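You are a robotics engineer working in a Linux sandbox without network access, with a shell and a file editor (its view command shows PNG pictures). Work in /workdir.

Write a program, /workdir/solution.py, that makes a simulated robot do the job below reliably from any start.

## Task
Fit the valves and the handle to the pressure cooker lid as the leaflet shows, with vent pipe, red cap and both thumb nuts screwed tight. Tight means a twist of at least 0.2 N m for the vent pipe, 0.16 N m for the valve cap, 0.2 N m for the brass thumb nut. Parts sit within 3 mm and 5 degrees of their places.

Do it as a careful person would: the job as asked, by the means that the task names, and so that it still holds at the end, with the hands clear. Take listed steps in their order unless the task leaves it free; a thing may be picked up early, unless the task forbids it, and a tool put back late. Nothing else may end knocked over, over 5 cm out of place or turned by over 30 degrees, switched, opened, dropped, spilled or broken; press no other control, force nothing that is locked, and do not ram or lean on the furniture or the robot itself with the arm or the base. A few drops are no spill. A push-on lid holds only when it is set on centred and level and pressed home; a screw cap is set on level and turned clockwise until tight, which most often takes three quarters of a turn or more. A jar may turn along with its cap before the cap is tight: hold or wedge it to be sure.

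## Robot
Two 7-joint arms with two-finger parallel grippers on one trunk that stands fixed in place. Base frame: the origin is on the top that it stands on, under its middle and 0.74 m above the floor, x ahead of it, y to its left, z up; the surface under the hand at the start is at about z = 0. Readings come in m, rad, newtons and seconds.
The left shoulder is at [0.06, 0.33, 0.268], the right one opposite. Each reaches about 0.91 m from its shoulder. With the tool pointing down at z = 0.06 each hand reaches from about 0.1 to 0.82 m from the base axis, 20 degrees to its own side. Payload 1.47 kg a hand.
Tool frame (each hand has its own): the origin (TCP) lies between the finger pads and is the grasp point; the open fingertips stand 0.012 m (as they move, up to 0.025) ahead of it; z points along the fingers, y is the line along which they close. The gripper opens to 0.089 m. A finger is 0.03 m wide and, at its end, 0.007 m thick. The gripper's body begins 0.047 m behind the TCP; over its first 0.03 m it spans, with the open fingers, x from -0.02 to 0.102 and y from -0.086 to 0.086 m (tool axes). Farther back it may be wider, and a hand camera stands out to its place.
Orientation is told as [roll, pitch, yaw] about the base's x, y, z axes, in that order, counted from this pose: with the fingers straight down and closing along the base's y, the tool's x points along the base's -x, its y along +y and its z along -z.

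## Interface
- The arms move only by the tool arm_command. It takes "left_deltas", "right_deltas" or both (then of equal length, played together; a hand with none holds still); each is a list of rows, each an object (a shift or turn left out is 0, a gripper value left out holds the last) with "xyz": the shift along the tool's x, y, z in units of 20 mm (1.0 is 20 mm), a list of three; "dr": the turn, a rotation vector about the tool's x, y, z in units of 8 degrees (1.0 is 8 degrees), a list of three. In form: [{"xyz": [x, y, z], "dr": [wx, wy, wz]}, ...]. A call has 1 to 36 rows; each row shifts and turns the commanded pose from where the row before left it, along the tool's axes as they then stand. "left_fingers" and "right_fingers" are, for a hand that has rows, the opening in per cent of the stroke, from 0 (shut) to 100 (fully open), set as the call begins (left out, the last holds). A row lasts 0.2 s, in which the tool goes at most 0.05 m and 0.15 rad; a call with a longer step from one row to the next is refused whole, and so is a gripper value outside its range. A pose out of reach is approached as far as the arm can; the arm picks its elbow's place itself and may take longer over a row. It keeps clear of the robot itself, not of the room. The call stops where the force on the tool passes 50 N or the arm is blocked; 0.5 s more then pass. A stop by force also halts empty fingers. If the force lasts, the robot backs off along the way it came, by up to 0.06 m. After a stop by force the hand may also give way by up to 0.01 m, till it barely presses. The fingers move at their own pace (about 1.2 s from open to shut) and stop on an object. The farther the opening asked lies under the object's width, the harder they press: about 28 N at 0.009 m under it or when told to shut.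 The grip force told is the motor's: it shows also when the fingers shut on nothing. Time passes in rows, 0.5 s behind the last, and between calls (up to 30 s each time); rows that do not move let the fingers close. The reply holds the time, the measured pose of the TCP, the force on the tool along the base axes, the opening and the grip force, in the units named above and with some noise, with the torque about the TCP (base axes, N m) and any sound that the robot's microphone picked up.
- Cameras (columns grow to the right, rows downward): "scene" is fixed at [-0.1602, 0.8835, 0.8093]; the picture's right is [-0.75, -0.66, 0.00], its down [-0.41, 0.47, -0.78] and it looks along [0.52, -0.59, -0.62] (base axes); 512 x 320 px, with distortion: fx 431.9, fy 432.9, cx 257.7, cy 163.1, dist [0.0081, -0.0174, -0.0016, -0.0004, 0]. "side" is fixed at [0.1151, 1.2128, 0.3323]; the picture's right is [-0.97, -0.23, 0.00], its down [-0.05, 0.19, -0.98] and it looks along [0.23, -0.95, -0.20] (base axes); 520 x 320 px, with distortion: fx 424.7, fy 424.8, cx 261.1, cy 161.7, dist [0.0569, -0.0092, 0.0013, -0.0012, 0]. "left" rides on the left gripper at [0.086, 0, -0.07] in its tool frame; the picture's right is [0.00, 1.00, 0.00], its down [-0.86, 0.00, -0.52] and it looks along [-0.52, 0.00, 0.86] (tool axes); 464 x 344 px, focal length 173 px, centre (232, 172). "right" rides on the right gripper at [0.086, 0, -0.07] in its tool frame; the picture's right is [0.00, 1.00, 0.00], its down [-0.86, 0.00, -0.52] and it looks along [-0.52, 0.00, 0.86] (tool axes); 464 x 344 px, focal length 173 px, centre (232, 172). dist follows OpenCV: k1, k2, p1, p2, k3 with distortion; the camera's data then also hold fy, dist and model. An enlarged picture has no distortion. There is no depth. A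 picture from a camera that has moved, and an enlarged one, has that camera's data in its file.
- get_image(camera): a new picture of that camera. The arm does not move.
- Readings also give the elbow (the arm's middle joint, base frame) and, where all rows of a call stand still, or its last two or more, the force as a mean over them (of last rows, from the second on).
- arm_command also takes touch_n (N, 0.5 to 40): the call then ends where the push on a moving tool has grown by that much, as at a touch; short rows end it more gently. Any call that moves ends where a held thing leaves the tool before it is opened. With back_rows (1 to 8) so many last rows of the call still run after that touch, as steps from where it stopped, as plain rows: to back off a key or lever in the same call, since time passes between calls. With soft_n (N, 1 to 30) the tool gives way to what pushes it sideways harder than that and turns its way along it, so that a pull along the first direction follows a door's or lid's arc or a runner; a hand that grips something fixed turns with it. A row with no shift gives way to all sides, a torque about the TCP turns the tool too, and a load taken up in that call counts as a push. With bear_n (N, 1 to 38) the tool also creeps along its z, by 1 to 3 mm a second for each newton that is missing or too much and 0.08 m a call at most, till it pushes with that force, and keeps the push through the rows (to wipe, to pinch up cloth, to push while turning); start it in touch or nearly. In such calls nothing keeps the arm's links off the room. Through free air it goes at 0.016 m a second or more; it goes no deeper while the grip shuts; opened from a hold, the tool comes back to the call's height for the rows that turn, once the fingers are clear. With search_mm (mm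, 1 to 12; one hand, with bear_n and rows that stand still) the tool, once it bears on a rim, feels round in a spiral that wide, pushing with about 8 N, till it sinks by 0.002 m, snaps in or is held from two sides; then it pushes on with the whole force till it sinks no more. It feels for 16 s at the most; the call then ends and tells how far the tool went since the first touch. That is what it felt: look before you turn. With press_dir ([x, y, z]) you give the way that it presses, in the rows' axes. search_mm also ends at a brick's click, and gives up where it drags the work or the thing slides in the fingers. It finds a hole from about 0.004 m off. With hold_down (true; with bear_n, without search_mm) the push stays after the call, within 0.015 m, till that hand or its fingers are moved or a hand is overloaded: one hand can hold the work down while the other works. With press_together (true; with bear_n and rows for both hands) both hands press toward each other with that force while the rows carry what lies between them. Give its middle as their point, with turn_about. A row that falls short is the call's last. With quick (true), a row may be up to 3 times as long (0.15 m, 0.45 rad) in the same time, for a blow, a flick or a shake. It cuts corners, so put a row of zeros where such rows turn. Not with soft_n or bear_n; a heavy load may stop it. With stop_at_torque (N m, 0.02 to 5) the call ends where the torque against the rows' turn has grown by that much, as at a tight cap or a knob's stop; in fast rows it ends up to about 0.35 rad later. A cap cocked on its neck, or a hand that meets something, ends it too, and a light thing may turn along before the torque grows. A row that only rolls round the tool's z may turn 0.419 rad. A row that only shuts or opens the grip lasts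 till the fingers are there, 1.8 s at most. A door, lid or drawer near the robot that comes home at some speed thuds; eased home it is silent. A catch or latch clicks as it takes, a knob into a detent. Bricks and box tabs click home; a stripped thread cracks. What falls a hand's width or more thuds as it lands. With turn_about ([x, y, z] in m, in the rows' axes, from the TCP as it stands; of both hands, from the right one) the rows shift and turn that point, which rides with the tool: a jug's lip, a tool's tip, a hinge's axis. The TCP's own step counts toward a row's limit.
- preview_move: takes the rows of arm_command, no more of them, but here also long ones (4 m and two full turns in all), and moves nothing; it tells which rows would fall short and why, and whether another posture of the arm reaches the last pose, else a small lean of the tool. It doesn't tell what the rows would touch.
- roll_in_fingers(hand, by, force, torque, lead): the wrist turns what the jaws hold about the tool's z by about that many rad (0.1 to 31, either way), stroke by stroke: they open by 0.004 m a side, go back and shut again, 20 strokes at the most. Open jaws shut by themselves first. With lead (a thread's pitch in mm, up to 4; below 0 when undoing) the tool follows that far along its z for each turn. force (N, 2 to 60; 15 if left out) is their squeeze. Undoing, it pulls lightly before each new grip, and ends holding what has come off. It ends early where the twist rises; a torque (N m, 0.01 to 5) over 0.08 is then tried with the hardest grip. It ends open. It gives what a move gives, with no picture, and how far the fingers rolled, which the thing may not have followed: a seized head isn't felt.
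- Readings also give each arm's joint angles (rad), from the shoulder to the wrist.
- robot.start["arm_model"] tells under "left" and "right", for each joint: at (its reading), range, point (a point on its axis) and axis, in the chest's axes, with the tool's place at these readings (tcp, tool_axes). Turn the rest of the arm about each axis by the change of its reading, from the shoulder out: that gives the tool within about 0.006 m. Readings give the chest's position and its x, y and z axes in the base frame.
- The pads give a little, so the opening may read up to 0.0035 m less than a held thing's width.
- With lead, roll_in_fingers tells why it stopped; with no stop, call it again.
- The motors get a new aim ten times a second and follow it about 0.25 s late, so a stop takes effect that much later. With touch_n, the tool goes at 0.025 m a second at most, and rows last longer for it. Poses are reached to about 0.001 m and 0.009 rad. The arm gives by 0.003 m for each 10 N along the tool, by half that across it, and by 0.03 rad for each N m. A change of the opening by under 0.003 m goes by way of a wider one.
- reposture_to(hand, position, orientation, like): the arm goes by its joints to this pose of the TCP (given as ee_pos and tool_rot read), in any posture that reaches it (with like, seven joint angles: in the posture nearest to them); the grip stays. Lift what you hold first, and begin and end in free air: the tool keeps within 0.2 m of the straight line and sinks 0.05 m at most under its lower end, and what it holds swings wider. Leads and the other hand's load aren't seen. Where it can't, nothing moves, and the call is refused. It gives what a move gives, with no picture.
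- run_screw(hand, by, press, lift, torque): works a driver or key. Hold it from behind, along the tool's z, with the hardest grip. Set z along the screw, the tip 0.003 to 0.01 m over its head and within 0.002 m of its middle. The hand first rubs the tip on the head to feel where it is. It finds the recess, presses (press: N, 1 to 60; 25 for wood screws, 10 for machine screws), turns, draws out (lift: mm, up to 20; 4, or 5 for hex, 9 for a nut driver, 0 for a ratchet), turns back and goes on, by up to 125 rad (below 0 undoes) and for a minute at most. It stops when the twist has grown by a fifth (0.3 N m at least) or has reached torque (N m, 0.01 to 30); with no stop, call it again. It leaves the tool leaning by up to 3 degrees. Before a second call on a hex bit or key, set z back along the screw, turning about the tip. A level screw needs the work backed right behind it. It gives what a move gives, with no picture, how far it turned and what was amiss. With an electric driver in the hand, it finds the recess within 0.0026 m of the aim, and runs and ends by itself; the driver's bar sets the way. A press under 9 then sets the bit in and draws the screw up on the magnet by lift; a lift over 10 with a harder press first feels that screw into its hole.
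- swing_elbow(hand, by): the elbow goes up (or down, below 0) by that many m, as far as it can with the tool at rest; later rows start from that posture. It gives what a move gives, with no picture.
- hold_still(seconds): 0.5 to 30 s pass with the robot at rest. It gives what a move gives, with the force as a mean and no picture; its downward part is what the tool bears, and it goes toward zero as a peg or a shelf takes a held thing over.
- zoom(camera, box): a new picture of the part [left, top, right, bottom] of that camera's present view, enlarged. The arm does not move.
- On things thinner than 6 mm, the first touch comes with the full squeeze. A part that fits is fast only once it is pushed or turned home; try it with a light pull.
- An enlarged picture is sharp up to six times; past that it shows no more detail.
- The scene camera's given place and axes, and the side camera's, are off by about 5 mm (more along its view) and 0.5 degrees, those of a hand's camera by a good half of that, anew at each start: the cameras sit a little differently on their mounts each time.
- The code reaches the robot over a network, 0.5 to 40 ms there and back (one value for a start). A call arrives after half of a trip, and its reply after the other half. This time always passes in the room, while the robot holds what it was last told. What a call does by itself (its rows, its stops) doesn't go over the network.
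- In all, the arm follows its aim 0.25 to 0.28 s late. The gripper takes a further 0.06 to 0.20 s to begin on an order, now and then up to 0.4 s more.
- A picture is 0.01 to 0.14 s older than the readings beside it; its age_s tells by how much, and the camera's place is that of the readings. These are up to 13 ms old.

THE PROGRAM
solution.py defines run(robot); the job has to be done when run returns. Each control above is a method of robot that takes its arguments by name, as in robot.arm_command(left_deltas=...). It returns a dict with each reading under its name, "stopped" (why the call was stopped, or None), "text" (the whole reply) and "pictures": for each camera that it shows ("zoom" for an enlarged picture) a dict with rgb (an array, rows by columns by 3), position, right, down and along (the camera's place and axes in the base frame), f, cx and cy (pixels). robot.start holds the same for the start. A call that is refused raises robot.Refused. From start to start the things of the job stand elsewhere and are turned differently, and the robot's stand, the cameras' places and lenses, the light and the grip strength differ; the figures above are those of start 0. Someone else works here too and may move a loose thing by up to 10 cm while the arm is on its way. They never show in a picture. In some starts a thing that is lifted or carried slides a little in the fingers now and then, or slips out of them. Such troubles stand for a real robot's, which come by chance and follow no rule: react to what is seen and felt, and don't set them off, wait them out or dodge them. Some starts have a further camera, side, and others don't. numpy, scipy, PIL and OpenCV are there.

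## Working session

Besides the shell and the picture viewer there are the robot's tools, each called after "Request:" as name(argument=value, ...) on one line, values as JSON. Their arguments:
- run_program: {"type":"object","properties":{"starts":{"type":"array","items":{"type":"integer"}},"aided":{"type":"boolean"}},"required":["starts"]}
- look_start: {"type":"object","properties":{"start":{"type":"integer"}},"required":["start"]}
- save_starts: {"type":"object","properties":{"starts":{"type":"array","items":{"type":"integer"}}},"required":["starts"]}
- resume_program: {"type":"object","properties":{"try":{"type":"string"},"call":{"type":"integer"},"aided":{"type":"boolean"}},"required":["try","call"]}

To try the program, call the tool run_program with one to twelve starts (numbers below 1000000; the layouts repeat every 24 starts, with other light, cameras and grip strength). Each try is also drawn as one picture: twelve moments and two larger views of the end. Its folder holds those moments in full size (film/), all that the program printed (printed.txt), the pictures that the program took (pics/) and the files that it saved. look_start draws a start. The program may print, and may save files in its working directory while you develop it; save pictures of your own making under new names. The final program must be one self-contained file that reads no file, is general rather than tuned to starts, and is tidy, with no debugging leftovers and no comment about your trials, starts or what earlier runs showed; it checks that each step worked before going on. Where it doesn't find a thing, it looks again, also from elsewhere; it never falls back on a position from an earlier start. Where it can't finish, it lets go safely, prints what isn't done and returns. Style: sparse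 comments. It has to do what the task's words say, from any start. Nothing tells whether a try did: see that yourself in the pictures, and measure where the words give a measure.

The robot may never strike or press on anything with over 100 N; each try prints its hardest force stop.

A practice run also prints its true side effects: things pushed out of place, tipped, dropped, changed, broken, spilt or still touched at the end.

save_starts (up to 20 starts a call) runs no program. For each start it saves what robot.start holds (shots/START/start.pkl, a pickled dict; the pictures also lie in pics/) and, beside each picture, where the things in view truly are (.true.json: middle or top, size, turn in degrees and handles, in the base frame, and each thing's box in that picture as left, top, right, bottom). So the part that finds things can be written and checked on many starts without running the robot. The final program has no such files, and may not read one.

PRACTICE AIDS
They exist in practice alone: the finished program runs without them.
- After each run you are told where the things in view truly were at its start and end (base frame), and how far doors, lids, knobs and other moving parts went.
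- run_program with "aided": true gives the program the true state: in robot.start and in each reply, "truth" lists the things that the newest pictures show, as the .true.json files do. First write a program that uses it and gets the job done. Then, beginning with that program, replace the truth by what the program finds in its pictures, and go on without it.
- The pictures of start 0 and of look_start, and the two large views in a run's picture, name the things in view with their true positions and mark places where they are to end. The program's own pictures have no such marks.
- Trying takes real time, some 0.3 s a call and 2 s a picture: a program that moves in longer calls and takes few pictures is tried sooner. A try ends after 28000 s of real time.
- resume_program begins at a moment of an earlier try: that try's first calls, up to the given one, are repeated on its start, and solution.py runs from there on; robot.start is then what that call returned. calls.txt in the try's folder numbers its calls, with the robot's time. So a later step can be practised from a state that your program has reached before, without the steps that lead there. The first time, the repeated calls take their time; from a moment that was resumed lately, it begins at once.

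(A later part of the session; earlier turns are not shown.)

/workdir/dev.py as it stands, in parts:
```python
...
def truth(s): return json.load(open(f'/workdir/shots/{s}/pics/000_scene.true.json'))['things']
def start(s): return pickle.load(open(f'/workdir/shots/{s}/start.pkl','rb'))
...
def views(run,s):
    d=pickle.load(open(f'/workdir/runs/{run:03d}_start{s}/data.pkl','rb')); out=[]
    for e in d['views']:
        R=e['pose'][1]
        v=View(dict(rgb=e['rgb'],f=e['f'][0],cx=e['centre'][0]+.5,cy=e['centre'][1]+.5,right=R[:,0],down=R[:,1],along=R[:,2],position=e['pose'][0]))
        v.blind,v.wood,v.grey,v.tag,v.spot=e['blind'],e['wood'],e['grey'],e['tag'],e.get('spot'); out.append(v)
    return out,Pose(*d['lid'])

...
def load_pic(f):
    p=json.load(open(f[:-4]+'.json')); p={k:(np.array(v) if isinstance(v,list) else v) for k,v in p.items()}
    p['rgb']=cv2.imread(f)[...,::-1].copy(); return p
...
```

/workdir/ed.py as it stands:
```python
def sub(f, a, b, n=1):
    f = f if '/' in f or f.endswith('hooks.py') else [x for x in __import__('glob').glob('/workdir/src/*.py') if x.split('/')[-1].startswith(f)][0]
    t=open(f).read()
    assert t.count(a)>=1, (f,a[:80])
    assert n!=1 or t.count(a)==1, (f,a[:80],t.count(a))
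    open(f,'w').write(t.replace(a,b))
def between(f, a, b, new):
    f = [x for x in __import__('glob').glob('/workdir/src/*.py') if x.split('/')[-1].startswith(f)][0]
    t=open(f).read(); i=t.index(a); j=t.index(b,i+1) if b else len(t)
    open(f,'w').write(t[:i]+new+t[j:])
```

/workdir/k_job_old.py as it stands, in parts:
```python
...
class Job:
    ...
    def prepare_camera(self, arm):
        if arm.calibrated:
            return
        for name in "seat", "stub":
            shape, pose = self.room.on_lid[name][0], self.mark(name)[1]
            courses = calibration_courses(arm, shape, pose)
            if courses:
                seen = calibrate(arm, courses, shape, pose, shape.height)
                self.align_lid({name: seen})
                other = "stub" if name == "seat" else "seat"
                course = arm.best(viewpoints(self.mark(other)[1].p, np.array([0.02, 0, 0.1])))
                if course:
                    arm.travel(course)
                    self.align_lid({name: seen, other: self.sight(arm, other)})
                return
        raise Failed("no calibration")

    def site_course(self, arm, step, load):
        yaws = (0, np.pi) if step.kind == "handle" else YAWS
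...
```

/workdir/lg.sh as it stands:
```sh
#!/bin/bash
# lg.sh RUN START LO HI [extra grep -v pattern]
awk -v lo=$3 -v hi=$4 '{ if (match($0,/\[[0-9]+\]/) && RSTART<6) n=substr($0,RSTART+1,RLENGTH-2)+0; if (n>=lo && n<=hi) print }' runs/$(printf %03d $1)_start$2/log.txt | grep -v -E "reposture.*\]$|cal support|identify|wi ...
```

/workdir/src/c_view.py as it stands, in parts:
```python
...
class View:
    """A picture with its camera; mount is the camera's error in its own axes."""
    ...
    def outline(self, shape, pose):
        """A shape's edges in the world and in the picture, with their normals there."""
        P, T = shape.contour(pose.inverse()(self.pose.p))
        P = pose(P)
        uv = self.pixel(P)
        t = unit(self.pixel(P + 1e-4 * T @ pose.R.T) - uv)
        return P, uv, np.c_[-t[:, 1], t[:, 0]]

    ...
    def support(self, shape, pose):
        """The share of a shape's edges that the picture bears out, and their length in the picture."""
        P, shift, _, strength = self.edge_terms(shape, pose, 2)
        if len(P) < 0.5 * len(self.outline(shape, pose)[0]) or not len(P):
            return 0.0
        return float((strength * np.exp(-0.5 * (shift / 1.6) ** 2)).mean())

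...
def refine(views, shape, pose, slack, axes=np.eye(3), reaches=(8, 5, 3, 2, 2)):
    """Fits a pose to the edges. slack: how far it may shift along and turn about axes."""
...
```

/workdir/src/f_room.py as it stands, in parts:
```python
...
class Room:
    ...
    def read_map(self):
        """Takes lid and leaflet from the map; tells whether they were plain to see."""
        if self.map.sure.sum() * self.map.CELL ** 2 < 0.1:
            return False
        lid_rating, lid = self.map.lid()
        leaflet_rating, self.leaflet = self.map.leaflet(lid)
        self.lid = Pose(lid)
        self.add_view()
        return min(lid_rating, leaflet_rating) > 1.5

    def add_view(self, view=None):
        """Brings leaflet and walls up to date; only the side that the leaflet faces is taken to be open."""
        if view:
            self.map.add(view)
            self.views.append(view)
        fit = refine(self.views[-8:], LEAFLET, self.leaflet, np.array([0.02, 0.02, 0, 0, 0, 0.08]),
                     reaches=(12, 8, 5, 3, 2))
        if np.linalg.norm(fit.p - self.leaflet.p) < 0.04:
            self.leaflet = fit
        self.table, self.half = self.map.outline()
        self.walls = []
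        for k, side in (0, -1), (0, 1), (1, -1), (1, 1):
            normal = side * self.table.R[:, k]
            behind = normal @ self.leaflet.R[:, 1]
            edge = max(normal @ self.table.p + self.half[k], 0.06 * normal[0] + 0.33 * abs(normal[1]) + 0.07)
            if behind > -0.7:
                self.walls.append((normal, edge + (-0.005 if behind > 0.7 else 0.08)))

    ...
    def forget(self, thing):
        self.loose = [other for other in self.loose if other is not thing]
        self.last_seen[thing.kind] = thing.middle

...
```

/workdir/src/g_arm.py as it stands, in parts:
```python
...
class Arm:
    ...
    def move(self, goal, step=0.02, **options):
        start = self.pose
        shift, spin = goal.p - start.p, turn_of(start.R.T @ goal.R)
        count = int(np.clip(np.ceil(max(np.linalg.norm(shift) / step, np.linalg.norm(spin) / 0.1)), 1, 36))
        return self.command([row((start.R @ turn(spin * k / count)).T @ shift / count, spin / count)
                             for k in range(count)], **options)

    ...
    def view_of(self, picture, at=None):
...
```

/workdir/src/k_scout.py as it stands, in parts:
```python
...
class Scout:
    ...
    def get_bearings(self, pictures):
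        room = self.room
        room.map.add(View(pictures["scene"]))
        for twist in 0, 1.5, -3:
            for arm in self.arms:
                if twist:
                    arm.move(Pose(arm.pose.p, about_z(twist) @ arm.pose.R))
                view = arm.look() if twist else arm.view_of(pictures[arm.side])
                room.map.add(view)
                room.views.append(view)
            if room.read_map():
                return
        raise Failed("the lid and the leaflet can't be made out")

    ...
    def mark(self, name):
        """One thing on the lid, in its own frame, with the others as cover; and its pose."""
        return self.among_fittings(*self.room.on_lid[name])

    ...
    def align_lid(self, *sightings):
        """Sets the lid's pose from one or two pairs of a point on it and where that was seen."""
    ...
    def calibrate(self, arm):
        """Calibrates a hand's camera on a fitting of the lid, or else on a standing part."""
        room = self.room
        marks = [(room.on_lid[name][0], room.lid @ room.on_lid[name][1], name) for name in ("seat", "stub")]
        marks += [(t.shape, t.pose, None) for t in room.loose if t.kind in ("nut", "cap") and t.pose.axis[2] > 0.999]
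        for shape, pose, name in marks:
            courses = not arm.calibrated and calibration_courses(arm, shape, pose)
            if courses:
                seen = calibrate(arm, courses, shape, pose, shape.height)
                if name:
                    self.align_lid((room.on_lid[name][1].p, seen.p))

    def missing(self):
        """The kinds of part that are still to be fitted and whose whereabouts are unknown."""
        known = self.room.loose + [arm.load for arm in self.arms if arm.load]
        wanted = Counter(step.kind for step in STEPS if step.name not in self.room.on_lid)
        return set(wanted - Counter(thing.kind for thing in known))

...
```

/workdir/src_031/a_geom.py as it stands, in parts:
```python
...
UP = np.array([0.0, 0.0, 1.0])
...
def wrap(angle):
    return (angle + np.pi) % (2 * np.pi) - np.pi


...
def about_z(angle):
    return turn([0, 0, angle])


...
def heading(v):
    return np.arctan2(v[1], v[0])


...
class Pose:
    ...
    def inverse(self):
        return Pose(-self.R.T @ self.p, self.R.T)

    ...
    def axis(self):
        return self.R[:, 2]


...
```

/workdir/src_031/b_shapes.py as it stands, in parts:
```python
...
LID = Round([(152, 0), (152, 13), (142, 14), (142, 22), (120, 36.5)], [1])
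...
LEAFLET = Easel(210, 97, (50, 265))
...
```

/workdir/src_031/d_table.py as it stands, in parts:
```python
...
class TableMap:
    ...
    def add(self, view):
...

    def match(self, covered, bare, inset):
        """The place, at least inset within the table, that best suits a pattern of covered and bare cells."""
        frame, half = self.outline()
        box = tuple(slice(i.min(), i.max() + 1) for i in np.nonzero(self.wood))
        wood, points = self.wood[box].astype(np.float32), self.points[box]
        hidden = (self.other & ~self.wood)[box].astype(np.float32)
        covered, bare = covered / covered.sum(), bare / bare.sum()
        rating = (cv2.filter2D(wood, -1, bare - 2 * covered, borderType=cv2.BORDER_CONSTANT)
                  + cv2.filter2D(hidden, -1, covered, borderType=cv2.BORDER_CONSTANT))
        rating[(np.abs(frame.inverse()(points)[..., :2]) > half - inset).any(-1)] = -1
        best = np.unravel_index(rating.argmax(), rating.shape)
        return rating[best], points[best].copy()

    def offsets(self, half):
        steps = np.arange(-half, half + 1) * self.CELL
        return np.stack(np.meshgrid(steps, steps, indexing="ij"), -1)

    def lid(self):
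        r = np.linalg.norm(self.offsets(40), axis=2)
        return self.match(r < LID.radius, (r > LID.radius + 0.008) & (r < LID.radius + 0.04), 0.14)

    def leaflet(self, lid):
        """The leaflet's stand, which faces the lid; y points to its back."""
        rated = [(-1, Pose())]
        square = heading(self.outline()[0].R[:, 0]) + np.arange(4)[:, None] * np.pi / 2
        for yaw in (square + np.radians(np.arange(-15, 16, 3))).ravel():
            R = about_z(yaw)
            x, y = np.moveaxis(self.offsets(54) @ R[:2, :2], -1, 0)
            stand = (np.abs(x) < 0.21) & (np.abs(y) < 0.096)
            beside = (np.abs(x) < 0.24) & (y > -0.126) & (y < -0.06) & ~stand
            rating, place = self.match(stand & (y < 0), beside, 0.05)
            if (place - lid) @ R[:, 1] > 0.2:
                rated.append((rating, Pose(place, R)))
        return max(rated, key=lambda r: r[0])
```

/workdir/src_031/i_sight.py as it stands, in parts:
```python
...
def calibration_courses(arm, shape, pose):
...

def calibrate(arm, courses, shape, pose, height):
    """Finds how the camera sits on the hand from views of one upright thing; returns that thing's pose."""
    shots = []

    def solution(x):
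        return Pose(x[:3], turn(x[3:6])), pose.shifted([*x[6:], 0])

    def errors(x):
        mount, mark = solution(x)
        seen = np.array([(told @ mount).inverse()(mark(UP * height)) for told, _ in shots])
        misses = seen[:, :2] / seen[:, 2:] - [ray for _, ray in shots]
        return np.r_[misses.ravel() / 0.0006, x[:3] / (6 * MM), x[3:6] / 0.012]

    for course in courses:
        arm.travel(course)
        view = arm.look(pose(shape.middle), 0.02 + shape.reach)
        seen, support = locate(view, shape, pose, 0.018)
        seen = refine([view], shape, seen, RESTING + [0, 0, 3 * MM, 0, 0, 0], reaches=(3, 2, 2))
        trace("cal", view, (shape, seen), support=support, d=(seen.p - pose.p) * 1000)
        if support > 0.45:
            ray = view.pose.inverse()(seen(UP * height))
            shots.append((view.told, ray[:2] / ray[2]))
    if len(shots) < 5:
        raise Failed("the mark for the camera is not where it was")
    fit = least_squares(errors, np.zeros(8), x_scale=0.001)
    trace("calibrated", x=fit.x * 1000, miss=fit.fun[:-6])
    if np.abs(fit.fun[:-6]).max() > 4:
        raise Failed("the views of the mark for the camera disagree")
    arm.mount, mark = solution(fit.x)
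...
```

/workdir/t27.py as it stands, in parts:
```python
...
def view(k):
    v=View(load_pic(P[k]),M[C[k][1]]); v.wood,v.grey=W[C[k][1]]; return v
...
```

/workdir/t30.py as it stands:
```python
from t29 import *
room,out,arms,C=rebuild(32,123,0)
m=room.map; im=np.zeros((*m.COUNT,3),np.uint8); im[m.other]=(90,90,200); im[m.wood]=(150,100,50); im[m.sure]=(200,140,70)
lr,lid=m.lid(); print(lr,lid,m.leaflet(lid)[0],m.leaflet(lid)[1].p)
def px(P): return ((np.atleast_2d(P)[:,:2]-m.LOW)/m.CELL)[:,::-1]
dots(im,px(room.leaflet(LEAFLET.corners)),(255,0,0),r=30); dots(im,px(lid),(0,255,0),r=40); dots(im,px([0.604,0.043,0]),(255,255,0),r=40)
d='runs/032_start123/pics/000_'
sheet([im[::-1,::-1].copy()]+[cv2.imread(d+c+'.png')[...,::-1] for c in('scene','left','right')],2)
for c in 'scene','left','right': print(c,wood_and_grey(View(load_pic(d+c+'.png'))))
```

View /workdir/m.png

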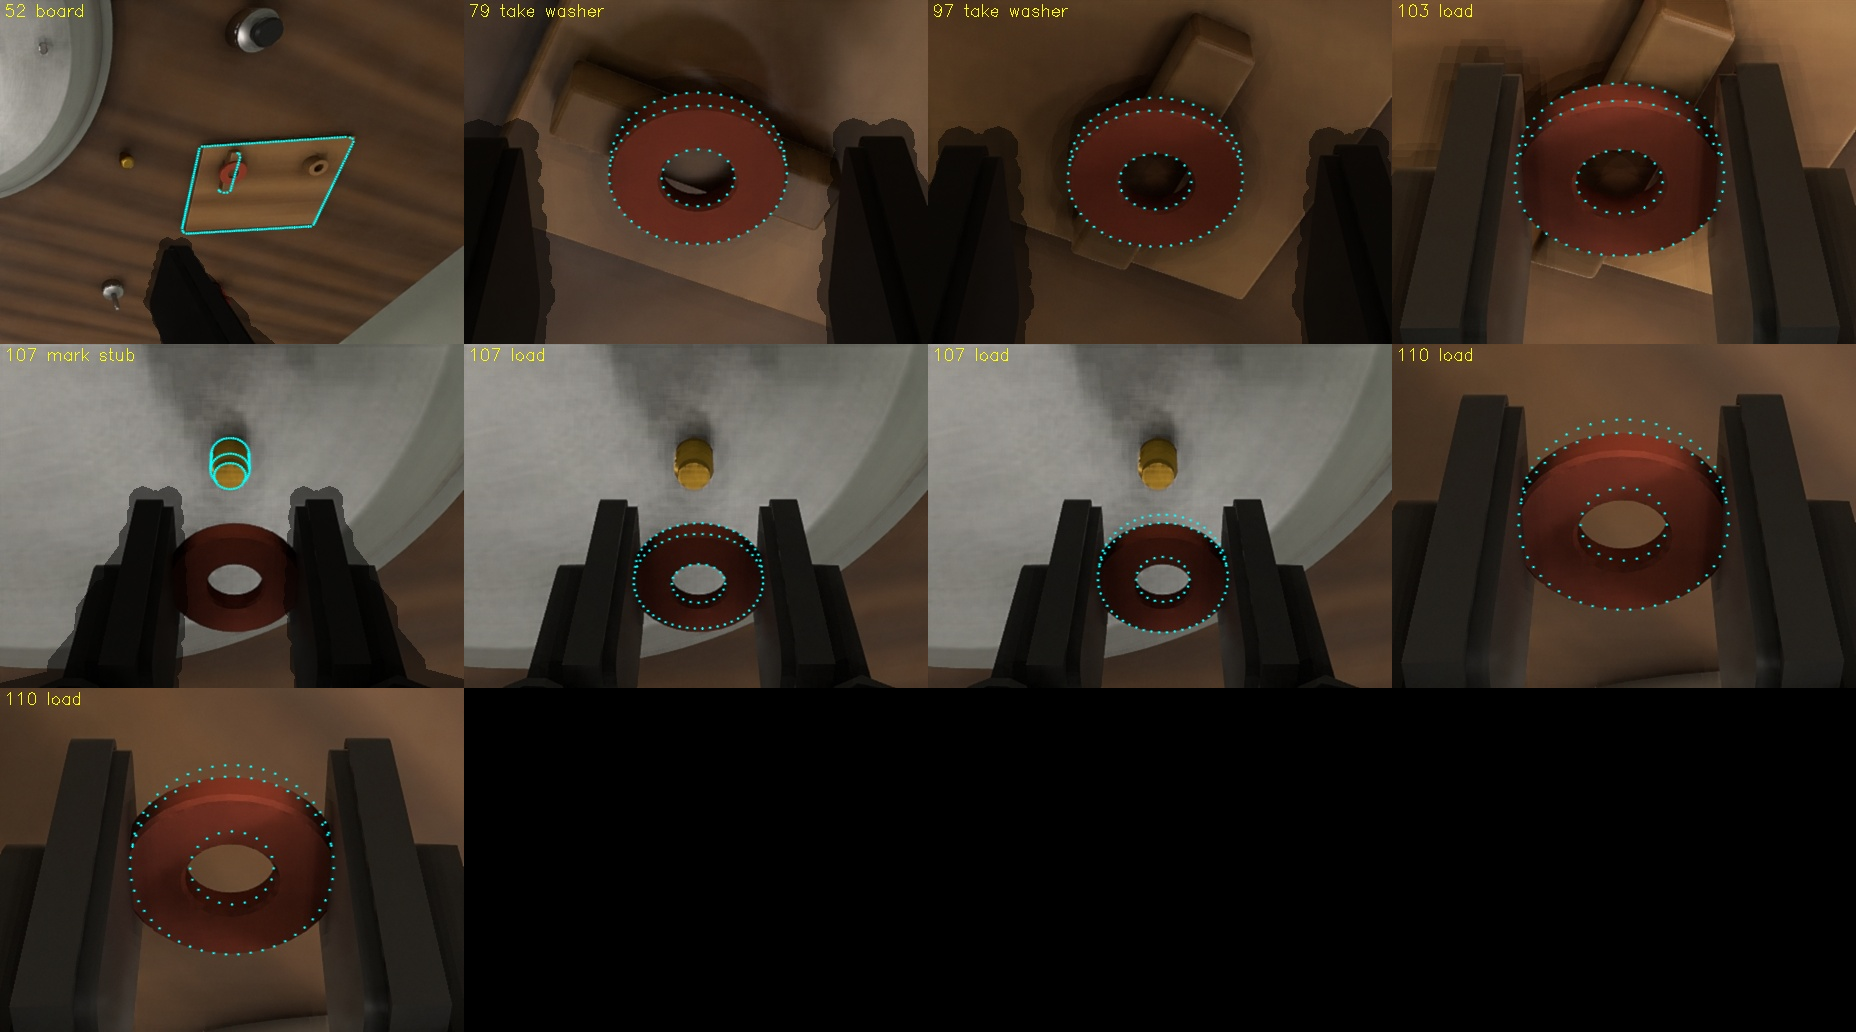

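```bash
cd /workdir && sed -i 's/LEAFLET.corners/np.vstack(LEAFLET.pieces)/' t30.py && python3 t30.py; sed -n '/^class Easel/,/^class Assembly/p' src/b_shapes.py
```

```text
1.8188819 [ 0.45  -0.165  0.   ] 1.7943641 [-0.065 -0.22   0.   ]
scene (array([0.255, 0.31 ], dtype=float32), array([-0.027,  0.084], dtype=float32))
left (array([0.242, 0.326], dtype=float32), array([-0.031,  0.074], dtype=float32))
right (array([0.252, 0.307], dtype=float32), array([-0.02,  0.09], dtype=float32))
class Easel(Shape):
    """A sheet that leans back on its stand."""

    def __init__(self, half_width, half_depth, top):
        self.sheet = np.array([[-half_width, -half_depth, 0], [half_width, -half_depth, 0],
                               [half_width, *top], [-half_width, *top]]) * MM
        self.pieces = [np.vstack([self.sheet, self.sheet[:2] * [1, -1, 1]])]
        self.middle = self.sheet.mean(0)
        self.reach = np.linalg.norm(self.sheet[0] - self.middle)
        self.normal = unit(np.cross(self.sheet[1] - self.sheet[0], self.sheet[3] - self.sheet[0]))

    def distance(self, P):
        return np.max([np.abs(P[..., 0]) - self.sheet[1, 0], (P - self.middle) @ self.normal,
                       P[..., 1] + self.sheet[0, 1], P[..., 2] - self.sheet[2, 2]], axis=0)

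    def edges(self, eye):
        return [line(a, b, 6 * MM) for a, b in zip(self.sheet, np.roll(self.sheet, 1, 0))]


class Assembly(Shape):
```

View /workdir/m.png

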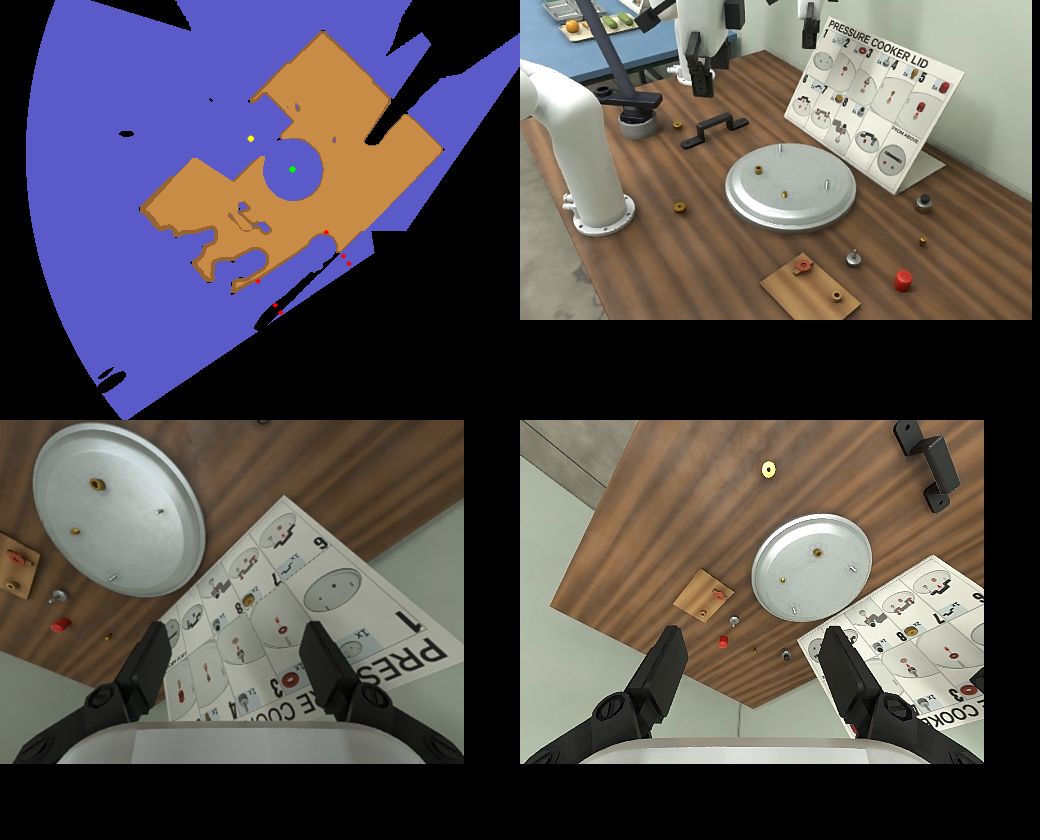

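Request:
save_starts(starts=[1000,1001,1002,1003,1004,1005,1006,1007,1008,1009,1010,1011,1012,1013,1014,1015,1016,1017,1018,1019])

```text
shots/1000: start.pkl, pics/000_scene.true.json, pics/000_right.true.json, pics/000_left.true.json, pics/000_side.true.json
shots/1001: start.pkl, pics/000_scene.true.json, pics/000_right.true.json, pics/000_left.true.json, pics/000_side.true.json
shots/1002: start.pkl, pics/000_scene.true.json, pics/000_right.true.json, pics/000_left.true.json, pics/000_side.true.json
shots/1003: start.pkl, pics/000_scene.true.json, pics/000_right.true.json, pics/000_left.true.json, pics/000_side.true.json
shots/1004: start.pkl, pics/000_scene.true.json, pics/000_right.true.json, pics/000_left.true.json, pics/000_side.true.json
shots/1005: start.pkl, pics/000_scene.true.json, pics/000_right.true.json, pics/000_left.true.json, pics/000_side.true.json
shots/1006: start.pkl, pics/000_scene.true.json, pics/000_right.true.json, pics/000_left.true.json, pics/000_side.true.json
shots/1007: start.pkl, pics/000_scene.true.json, pics/000_right.true.json, pics/000_left.true.json, pics/000_side.true.json
shots/1008: start.pkl, pics/000_scene.true.json, pics/000_right.true.json, pics/000_left.true.json, pics/000_side.true.json
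shots/1009: start.pkl, pics/000_scene.true.json, pics/000_right.true.json, pics/000_left.true.json, pics/000_side.true.json
shots/1010: start.pkl, pics/000_scene.true.json, pics/000_right.true.json, pics/000_left.true.json, pics/000_side.true.json
shots/1011: start.pkl, pics/000_scene.true.json, pics/000_right.true.json, pics/000_left.true.json, pics/000_side.true.json
shots/1012: start.pkl, pics/000_scene.true.json, pics/000_right.true.json, pics/000_left.true.json, pics/000_side.true.json
shots/1013: start.pkl, pics/000_scene.true.json, pics/000_right.true.json, pics/000_left.true.json, pics/000_side.true.json
shots/1014: start.pkl, pics/000_scene.true.json, pics/000_right.true.json, pics/000_left.true.json, pics/000_side.true.json
shots/1015: start.pkl, pics/000_scene.true.json, pics/000_right.true.json, pics/000_left.true.json, pics/000_side.true.json
shots/1016: start.pkl, pics/000_scene.true.json, pics/000_right.true.json, pics/000_left.true.json, pics/000_side.true.json
shots/1017: start.pkl, pics/000_scene.true.json, pics/000_right.true.json, pics/000_left.true.json, pics/000_side.true.json
shots/1018: start.pkl, pics/000_scene.true.json, pics/000_right.true.json, pics/000_left.true.json, pics/000_side.true.json
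shots/1019: start.pkl, pics/000_scene.true.json, pics/000_right.true.json, pics/000_left.true.json, pics/000_side.true.json
```

Request:
save_starts(starts=[1020,1021,1022,1023,1024,1025,1026,1027,1028,1029,1030,1031,1032,1033,1034,1035,1036,1037,1038,1039])

```text
shots/1020: start.pkl, pics/000_scene.true.json, pics/000_right.true.json, pics/000_left.true.json, pics/000_side.true.json
shots/1021: start.pkl, pics/000_scene.true.json, pics/000_right.true.json, pics/000_left.true.json, pics/000_side.true.json
shots/1022: start.pkl, pics/000_scene.true.json, pics/000_right.true.json, pics/000_left.true.json, pics/000_side.true.json
shots/1023: start.pkl, pics/000_scene.true.json, pics/000_right.true.json, pics/000_left.true.json, pics/000_side.true.json
shots/1024: start.pkl, pics/000_scene.true.json, pics/000_right.true.json, pics/000_left.true.json, pics/000_side.true.json
shots/1025: start.pkl, pics/000_scene.true.json, pics/000_right.true.json, pics/000_left.true.json, pics/000_side.true.json
shots/1026: start.pkl, pics/000_scene.true.json, pics/000_right.true.json, pics/000_left.true.json, pics/000_side.true.json
shots/1027: start.pkl, pics/000_scene.true.json, pics/000_right.true.json, pics/000_left.true.json, pics/000_side.true.json
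shots/1028: start.pkl, pics/000_scene.true.json, pics/000_right.true.json, pics/000_left.true.json, pics/000_side.true.json
shots/1029: start.pkl, pics/000_scene.true.json, pics/000_right.true.json, pics/000_left.true.json, pics/000_side.true.json
shots/1030: start.pkl, pics/000_scene.true.json, pics/000_right.true.json, pics/000_left.true.json, pics/000_side.true.json
shots/1031: start.pkl, pics/000_scene.true.json, pics/000_right.true.json, pics/000_left.true.json, pics/000_side.true.json
shots/1032: start.pkl, pics/000_scene.true.json, pics/000_right.true.json, pics/000_left.true.json, pics/000_side.true.json
shots/1033: start.pkl, pics/000_scene.true.json, pics/000_right.true.json, pics/000_left.true.json, pics/000_side.true.json
shots/1034: start.pkl, pics/000_scene.true.json, pics/000_right.true.json, pics/000_left.true.json, pics/000_side.true.json
shots/1035: start.pkl, pics/000_scene.true.json, pics/000_right.true.json, pics/000_left.true.json, pics/000_side.true.json
shots/1036: start.pkl, pics/000_scene.true.json, pics/000_right.true.json, pics/000_left.true.json, pics/000_side.true.json
shots/1037: start.pkl, pics/000_scene.true.json, pics/000_right.true.json, pics/000_left.true.json, pics/000_side.true.json
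shots/1038: start.pkl, pics/000_scene.true.json, pics/000_right.true.json, pics/000_left.true.json, pics/000_side.true.json
shots/1039: start.pkl, pics/000_scene.true.json, pics/000_right.true.json, pics/000_left.true.json, pics/000_side.true.json
```

```bash
cd /workdir && sed -n '/^class View/,/^def solve_weighted/p' src/c_view.py | sed -n '1,30p;/def support/,/^$/p'
```

```text
class View:
    """A picture with its camera; mount is the camera's error in its own axes."""

    def __init__(self, picture, mount=Pose()):
        self.rgb = picture["rgb"]
        self.size = np.array(self.rgb.shape[1::-1])
        self.f = np.array([picture["f"], picture.get("fy", picture["f"])])
        self.centre = np.array([picture["cx"], picture["cy"]]) - 0.5
        self.dist = np.array(picture.get("dist", np.zeros(5)))
        axes = np.c_[picture["right"], picture["down"], picture["along"]]
        self.told = Pose(picture["position"], Rotation.from_matrix(axes).as_matrix())
        self.pose = self.told @ mount
        self.log = np.log(self.rgb.astype(np.float32) + 20)
        self.smooth = cv2.GaussianBlur(self.log, (0, 0), 1.0)
        self.blind = np.zeros(self.rgb.shape[:2], np.uint8)
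        self.edge_maps = cache(self.edge_maps)

    def bend(self, xy):
        r2 = np.minimum((xy ** 2).sum(-1, keepdims=True), 1)
        return 1 + r2 * (self.dist[0] + r2 * self.dist[1])

    def depth(self, P):
        return (P - self.pose.p) @ self.pose.axis

    def pixel(self, P):
        d = (P - self.pose.p) @ self.pose.R
        xy = d[..., :2] / np.maximum(d[..., 2:], 1e-6)
        return self.centre + self.f * xy * self.bend(xy)

    def on_level(self, uv, z):
    def support(self, shape, pose):
        """The share of a shape's edges that the picture bears out, and their length in the picture."""
        P, shift, _, strength = self.edge_terms(shape, pose, 2)
        if len(P) < 0.5 * len(self.outline(shape, pose)[0]) or not len(P):
            return 0.0
        return float((strength * np.exp(-0.5 * (shift / 1.6) ** 2)).mean())
```

```bash
cd /workdir && cat > e.py <<'E'
from ed import *
sub('d', '''    def match(self, covered, bare, inset):
        """The place, at least inset within the table, that best suits a pattern of covered and bare cells."""
        frame, half = self.outline()
        box = tuple(slice(i.min(), i.max() + 1) for i in np.nonzero(self.wood))
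        wood, points = self.wood[box].astype(np.float32), self.points[box]
        hidden = (self.other & ~self.wood)[box].astype(np.float32)
''', '''    def match(self, wood, covered, bare, inset):
        """The place, at least inset within the table, that best suits a pattern of covered and bare cells."""
        frame, half = self.outline()
        box = tuple(slice(i.min(), i.max() + 1) for i in np.nonzero(wood))
        wood, hidden, points = wood[box].astype(np.float32), (self.other & ~wood)[box].astype(np.float32), self.points[box]
''')
sub('d', "return self.match(r < LID.radius,", "return self.match(self.wood, r < LID.radius,")
between('d', '    def leaflet(self, lid):', None, '''    def leaflets(self, lid):
        """For each side of the table, the best place for a leaflet's stand that faces the lid; y points to its back."""
        wood = self.wood | (np.linalg.norm(self.points - lid, axis=2) < LID.radius + 0.01)
        for square in heading(self.outline()[0].R[:, 0]) + np.arange(4) * np.pi / 2:
            rated = []
            for R in map(about_z, square + np.radians(np.arange(-15, 16, 3))):
                x, y = np.moveaxis(self.offsets(54) @ R[:2, :2], -1, 0)
                stand = (np.abs(x) < 0.21) & (np.abs(y) < 0.096)
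                beside = (np.abs(x) < 0.24) & (y > -0.126) & (y < -0.06) & ~stand
                rating, place = self.match(wood, stand & (y < 0), beside, 0.08)
                rated.append((rating * ((place - lid) @ R[:, 1] > 0.2), Pose(place, R)))
            yield max(rated, key=lambda r: r[0])
''')
E
PYTHONPATH=. python3 e.py; cat > t31.py <<'E'
exec(open('/workdir/dev.py').read())
from multiprocessing import Pool
def one(d):
    s=int(d.split('start')[-1].split('/')[-1]); room=Room()
    rd=dict(start(s if d.startswith('shots') else s%24)); arms=[Arm(None,h,Room(),rd) for h in('left','right')]; arms[0].other,arms[1].other=arms[::-1]
    scene=View(load_pic(f'{d}/pics/000_scene.png')); room.map.add(scene)
    for a in arms:
        v=a.view_of(load_pic(f'{d}/pics/000_{a.side}.png')); room.views.append(v); room.map.add(v)
    T={t['name']:t for t in truth(s%24)}; lr,lid=room.map.lid(); out=[]
    for r,pose in room.map.leaflets(lid):
        fit=refine(room.views,LEAFLET,pose,np.array([0.02,0.02,0,0,0,0.08]),reaches=(12,8,5,3,2))
        sup=[v.support(LEAFLET,refine([v],LEAFLET,fit,np.array([0.02,0.02,0.01,0.03,0.03,0.08]),reaches=(8,5,3,2))) for v in room.views+[scene]]
        out.append((np.linalg.norm((fit.p-T['leaflet']['centre'])[:2]),r,sup))
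    out.sort(key=lambda o:o[0]); fr,half=room.map.outline()
    return d,lr,np.linalg.norm((lid-T['cooker lid']['centre'])[:2]),out[0],max(out[1:],key=lambda o:o[1]),max(max(o[2]) for o in out[1:]),np.sort(half)
D=sorted(glob.glob('shots/*'))+sorted(glob.glob('runs/03[12]_*'))
R=Pool(2).map(one,D); pickle.dump(R,open('lf.pkl','wb'))
print(len(R),'lid rating',min(r[1] for r in R),'lid err',max(r[2] for r in R),'leaf err',max(r[3][0] for r in R),'true',np.percentile([r[3][1] for r in R],[0,10,50]),'false',np.percentile([r[4][1] for r in R],[50,90,100]))
print('support true',np.percentile([max(r[3][2]) for r in R],[0,10,50]),'false',np.percentile([r[5] for r in R],[50,90,100]))
print('half',np.percentile([r[6] for r in R],[0,10,50,100],axis=0).T)
for r in sorted(R,key=lambda r:r[3][1]-r[4][1])[:6]: print(r[0],np.round(r[3][:2],3),np.round(r[3][2],2),np.round(r[4][:2],2),np.round(r[4][2],2))
E
time python3 t31.py
```

```text
88 lid rating 1.5732627 lid err 0.02501999200639363 leaf err 0.008574446121189109 true [0.    1.826 1.915] false [1.231 1.525 1.945]
support true [0.439 0.848 0.919] false [0.487 0.677 0.993]
half [[0.417 0.425 0.43  0.444]
 [0.5   0.585 0.639 0.658]]
runs/032_start121 [0.001 0.   ] [0.   0.   0.44] [0.01 1.94] [0.92 0.   0.99]
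shots/0 [0.004 1.958] [0.87 0.99 0.72] [0.55 1.84] [0.   0.   0.11]
runs/031_start100 [0.003 1.883] [0.86 0.   0.97] [0.69 1.73] [0.   0.   0.32]
shots/19 [0.005 1.874] [0.81 0.8  0.7 ] [0.6  1.69] [0.   0.   0.38]
shots/1027 [0.005 1.88 ] [0.94 0.78 0.8 ] [0.61 1.69] [0.   0.   0.36]
runs/032_start123 [0.003 1.871] [0.77 0.   0.89] [0.75 1.63] [0.   0.   0.45]
real	2m11.905s
user	3m51.190s
sys	0m3.234s
```

```bash
cd /workdir && cat > e.py <<'E'
from ed import *
sub('d', '''        wood, hidden, points = wood[box].astype(np.float32), (self.other & ~wood)[box].astype(np.float32), self.points[box]
''', '''        wood, hidden = (cells[box].astype(np.float32) for cells in (wood, self.other & ~wood))
        points = self.points[box]
''')
between('f', '''        leaflet_rating, self.leaflet = self.map.leaflet(lid)''', '''        self.table, self.half = self.map.outline()''', '''        fits = [(rating, self.fit_leaflet(guess)) for rating, guess in self.map.leaflets(lid)]
        rated = [(rating + max(view.support(LEAFLET, fit) for view in self.views), fit) for rating, fit in fits]
        leaflet_rating, self.leaflet = max(rated, key=lambda r: r[0])
        trace("map", lid=lid_rating, leaflets=sorted(r for r, _ in rated), p=self.leaflet.p * 1000)
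        self.lid = Pose(lid)
        self.add_view()
        return lid_rating > 1.5 and leaflet_rating > 2.1

    def fit_leaflet(self, guess):
        fit = refine(self.views[-8:], LEAFLET, guess, np.array([0.02, 0.02, 0, 0, 0, 0.08]), reaches=(12, 8, 5, 3, 2))
        return fit if np.linalg.norm(fit.p - guess.p) < 0.04 else guess

    def add_view(self, view=None):
        """Brings leaflet and walls up to date; only the side that the leaflet faces is taken to be open."""
        if view:
            self.map.add(view)
            self.views.append(view)
        self.leaflet = self.fit_leaflet(self.leaflet)
''')
E
PYTHONPATH=. python3 e.py; cat > t31.py <<'E'
exec(open('/workdir/dev.py').read())
from multiprocessing import Pool
K={}
def trace(tag,**k): K.update(k)
def one(d):
    s=int(d.split('start')[-1].split('/')[-1]); room=Room()
    rd=dict(start(s if d.startswith('shots') else s%24)); arms=[Arm(None,h,Room(),rd) for h in('left','right')]; arms[0].other,arms[1].other=arms[::-1]
    scene=View(load_pic(f'{d}/pics/000_scene.png')); room.map.add(scene)
    for a in arms:
        v=a.view_of(load_pic(f'{d}/pics/000_{a.side}.png')); room.views.append(v); room.map.add(v)
    T={t['name']:t for t in truth(s%24)}; ok=room.read_map(); m=room.map
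    r=np.linalg.norm(m.offsets(40),axis=2); w=m.wood|(np.linalg.norm(m.points-room.lid.p,axis=2)<0.16)
    second=m.match(w,r<LID.radius,(r>LID.radius+0.008)&(r<LID.radius+0.04),0.14)[0]
    return d,ok,K['lid'],second,np.linalg.norm((room.lid.p-T['cooker lid']['centre'])[:2]),np.linalg.norm((room.leaflet.p-T['leaflet']['centre'])[:2]),abs(wrap(heading(room.leaflet.R[:,0])-np.radians(T['leaflet']['yaw']))),K['leaflets'][-1],K['leaflets'][-2],len(room.walls)
D=sorted(glob.glob('shots/*'))+sorted(glob.glob('runs/03[12]_*'))
R=Pool(2).map(one,D); A=np.array([r[1:] for r in R],float)
for n,c in zip('ok lid lid2 liderr leaferr yawerr leaf leaf2 walls'.split(),A.T): print(n,np.percentile(c,[0,5,50,95,100]))
print([ (r[0],round(r[2],2),round(r[3],2)) for r in sorted(R,key=lambda r:r[2]-r[3])[:5]])
print([ (r[0],round(r[7],2),round(r[8],2)) for r in sorted(R,key=lambda r:r[7]-r[8])[:5]])
E
time python3 t31.py
```

```text
ok [0. 1. 1. 1. 1.]
lid [1.573 1.755 1.932 1.996 2.   ]
lid2 [0.699 0.778 1.021 1.331 1.465]
liderr [0.001 0.001 0.007 0.018 0.025]
leaferr [0.001 0.001 0.004 0.007 0.008]
yawerr [0.    0.001 0.005 0.015 0.02 ]
leaf [1.83  2.482 2.704 2.865 2.888]
leaf2 [0.    0.269 1.231 1.657 1.839]
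walls [3. 3. 3. 3. 3.]
[('shots/1005', np.float32(1.66), np.float32(1.31)), ('shots/1006', np.float32(1.75), np.float32(1.39)), ('runs/031_start111', np.float32(1.86), np.float32(1.47)), ('runs/032_start115', np.float32(1.78), np.float32(1.34)), ('shots/18', np.float32(1.95), np.float32(1.45))]
[('shots/17', np.float32(1.85), np.float32(1.46)), ('shots/1005', np.float32(1.91), np.float32(1.48)), ('shots/1036', np.float32(1.83), np.float32(1.39)), ('shots/1012', np.float32(2.64), np.float32(1.67)), ('shots/19', np.float32(2.66), np.float32(1.69))]
real	2m4.361s
user	3m50.899s
sys	0m3.470s
```

```bash
cd /workdir && cat > e.py <<'E'
from ed import *
sub('f', '''        leaflet_rating, self.leaflet = max(rated, key=lambda r: r[0])
''', '''        *_, (rival, _), (leaflet_rating, self.leaflet) = sorted(rated, key=lambda r: r[0])
''')
sub('f', "return lid_rating > 1.5 and leaflet_rating > 2.1", "return min(lid_rating, leaflet_rating) > 1.5 and leaflet_rating > rival + 0.3")
sub('k_s', "arm.move(Pose(arm.pose.p, about_z(twist) @ arm.pose.R))", "arm.move(Pose(arm.pose.p, about_z(twist) @ arm.pose.R), touch_n=5)")
between('k_s', '''        marks = [(room.on_lid[name][0], room.lid @''', '''    def missing(self):''', '''        for name in "seat", "stub":
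            shape, own = room.on_lid[name]
            courses = not arm.calibrated and calibration_courses(arm, shape, room.lid @ own)
            if courses:
                self.align_lid((own.p, calibrate(arm, courses, shape, room.lid @ own).p))
        for thing in [t for t in room.loose if t.kind in ("nut", "cap") and t.pose.axis[2] > 0.999]:
            courses = not arm.calibrated and calibration_courses(arm, thing.shape, thing.pose)
            if courses:
                try:
                    thing.pose = calibrate(arm, courses, thing.shape, thing.pose)
                except Failed:
                    room.forget(thing)
                    raise

''')
sub('i', "def calibrate(arm, courses, shape, pose, height):", "def calibrate(arm, courses, shape, pose):")
sub('i', '''    shots = []

    def solution(x):''', '''    shots, top = [], UP * shape.height

    def solution(x):''')
sub('i', "(mark(UP * height))", "(mark(top))")
sub('i', "ray = view.pose.inverse()(seen(UP * height))", "ray = view.pose.inverse()(seen(top))")
E
PYTHONPATH=. python3 e.py; W=150 ./lg.sh 32 119 66 142 "examine $|\{\} p=|inspect $" | cut -c1-150; W=150 ./lg.sh 32 117 60 74 "examine $|\{\} p=" | cut -c1-150
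```

```text
 [78] ===== step=washer real=199
 [84] examine washer merit=1.3 d=[2.05 1.31 0. ] axis=[ 0. -0. 1.] views=2
 [84] plan side=right cost=0.09 place=direct
 [85] t=120 r {'right_fingers': 46.4} p=[ 351. -443.62 108.05] w=41.5 F=[0.0, 0.1, -1.3] head pan, tilt: [-0.154, 1.065]
 [87] t=126 r {'touch_n': 5} p=[ 446.9 -443.62 53.65] w=41.5 F=[0.5, 0.8, 0.0] head pan, tilt: [-0.154, 1.065]
 [89] take washer support=0.95 d=[ 0.2 -0.13 0. ] p=[ 445.63 -444.67 17.9 ]
 [91] t=128 r {'touch_n': 4} p=[ 445.03 -444.97 39.21] w=41.5 F=[1.0, -0.7, -0.3] head pan, tilt: [-0.154, 1.065]
 [92] t=130 r {'right_fingers': 0.0} p=[ 444.83 -444.77 39.11] w=25.3 F=[0.3, -0.7, 0.6] head pan, tilt: [-0.154, 1.065]
 [94] load support=0.87 free=[0 1] d=[-0.54 -0.15 -0. ] tilt=[-0. -0. 0.]
 [98] mark stub support=0.85 d=[ 0.26 -0.25 0. ]
 [98] align d=[ 0.26 -0.25 0. ] turn=0.0 p=[ 356.36 -243.56 0. ] yaw=135.58
 [98] load support=0.79 free=[0 1] d=[0.34 0. 0. ] tilt=[-0. 0. 0.]
 [98] load support=0.82 free=[0 1 2 4] d=[-0.81 0.04 1.27] tilt=[-0. -0.02 -0. ]
 [100] above part=[-0.23 -0.43 13.43]
 [100] height part=[-0.23 -0.43 13.43]
 [101] t=139 r {'touch_n': 3} p=[ 354.16 -317.99 70.13] w=25.2 F=[-0.4, 0.5, 0.8] head pan, tilt: [-0.154, 1.065] STOP4 touch
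 [101] height part=[-0.51 -0.57 10.53]
 [102] t=140 r {'touch_n': 5} p=[ 354.16 -317.99 69.93] w=25.2 F=[-0.7, -0.1, 0.4] head pan, tilt: [-0.154, 1.065] STOP3 touch
 [102] height part=[-0.51 -0.57 10.33]
 [103] t=142 r {'touch_n': 7} p=[ 354.36 -318.19 69.13] w=24.9 F=[0.8, 1.0, 0.0] head pan, tilt: [-0.154, 1.065] STOP3 touch
 [103] height part=[-0.79 -0.57 9.53]
 [105] load support=0.72 free=[1 2 4] d=[ 0. 0.1 -0.38] tilt=[-0. -3.82 -0. ]
 [105] height part=[-0.69 -0.37 9.87]
 [109] mark stub support=0.85 d=[-0.1 0.12 0. ]
 [109] align d=[-0.1 0.12 0. ] turn=0.0 p=[ 356.26 -243.44 0. ] yaw=135.58
 [109] load support=0.78 free=[0 1] d=[ 0.01 -0.03 -0. ] tilt=[-0. -0. -0.]
 [109] load support=0.82 free=[0 1 2 4] d=[-0.92 -0.08 1.04] tilt=[-0. -2.08 -0. ]
 [112] above part=[ 0.19 -0.1 13.27]
 [112] height part=[ 0.19 -0.1 13.27]
 [113] t=150 r {'touch_n': 3} p=[ 353.45 -317.77 68.75] w=24.4 F=[-0.2, -0.8, 0.6] head pan, tilt: [-0.154, 1.065] STOP4 touch
 [113] height part=[-1.02 -1.01 9.57]
 [114] t=151 r {'touch_n': 5} p=[ 353.25 -317.67 68.35] w=24.4 F=[-0.5, -0.2, 0.4] head pan, tilt: [-0.154, 1.065] STOP3 touch
 [114] height part=[-0.81 -0.94 9.17]
 [115] t=152 r {'touch_n': 7} p=[ 353.05 -317.77 68.35] w=24.4 F=[-0.8, -0.8, 0.4] head pan, tilt: [-0.154, 1.065] STOP3 touch
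 [115] height part=[-0.74 -0.73 9.17]
 [117] load support=0.65 free=[1 2 4] d=[ 0. -0.04 -0.36] tilt=[ 0. -5.4 0. ]
 [117] height part=[-0.87 -0.79 9.5 ]
 [118] SETBACK why=the place for the washer is out of reach
 [121] load support=0.67 free=[0 1] d=[ 0.08 -0.03 -0. ] tilt=[ 0. -0. 0.]
 [121] load support=0.78 free=[0 1 2 4] d=[-0.12 -0.01 0.08] tilt=[ 0. -1.96 0. ]
 [122] t=162 r {'touch_n': 4} p=[ 303.34 -518.28 39.96] w=24.4 F=[-0.2, 0.5, -0.8] head pan, tilt: [-0.154, 1.065]
 [123] t=166 r {'touch_n': 2} p=[ 301.94 -519.28 27.26] w=24.4 F=[-0.3, -0.3, 1.1] head pan, tilt: [-0.154, 1.065] STOP16 touch
 [124] t=167 r {'right_fingers': 36.2} p=[ 301.94 -519.28 27.26] w=32.3 F=[-0.4, -0.2, 0.5] head pan, tilt: [-0.154, 1.065]
 [128] lid rim=0.96 support=0.92 p=[ 356.4 -243.06 0. ] yaw=135.39
 [134] examine washer merit=1.3 d=[-0.08 -0.07 -0.08] axis=[ 0. -0. 1.] views=2
 [134] plan side=right cost=3.15 place=direct
 [136] t=192 r {'right_fingers': 46.4} p=[ 297.84 -520.47 95.56] w=41.3 F=[-0.3, -0.4, -0.1] head pan, tilt: [-0.154, 1.065]
 [137] t=195 r {'touch_n': 5} p=[ 299.14 -520.07 38.16] w=41.3 F=[-0.3, -0.9, 0.1] head pan, tilt: [-0.154, 1.065]
 [139] take washer support=0.01 d=[-6.1 3.79 0. ] p=[ 292.41 -516.49 1.9 ]
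 [139] SETBACK why=the washer is not where it was
 [66] ===== step=washer real=185
 [72] examine washer merit=0.61 d=[ 1.7 22.3 11.55] axis=[0.3 0.24 0.92] views=2
 [72] SETBACK why=the washer is not where it was
```

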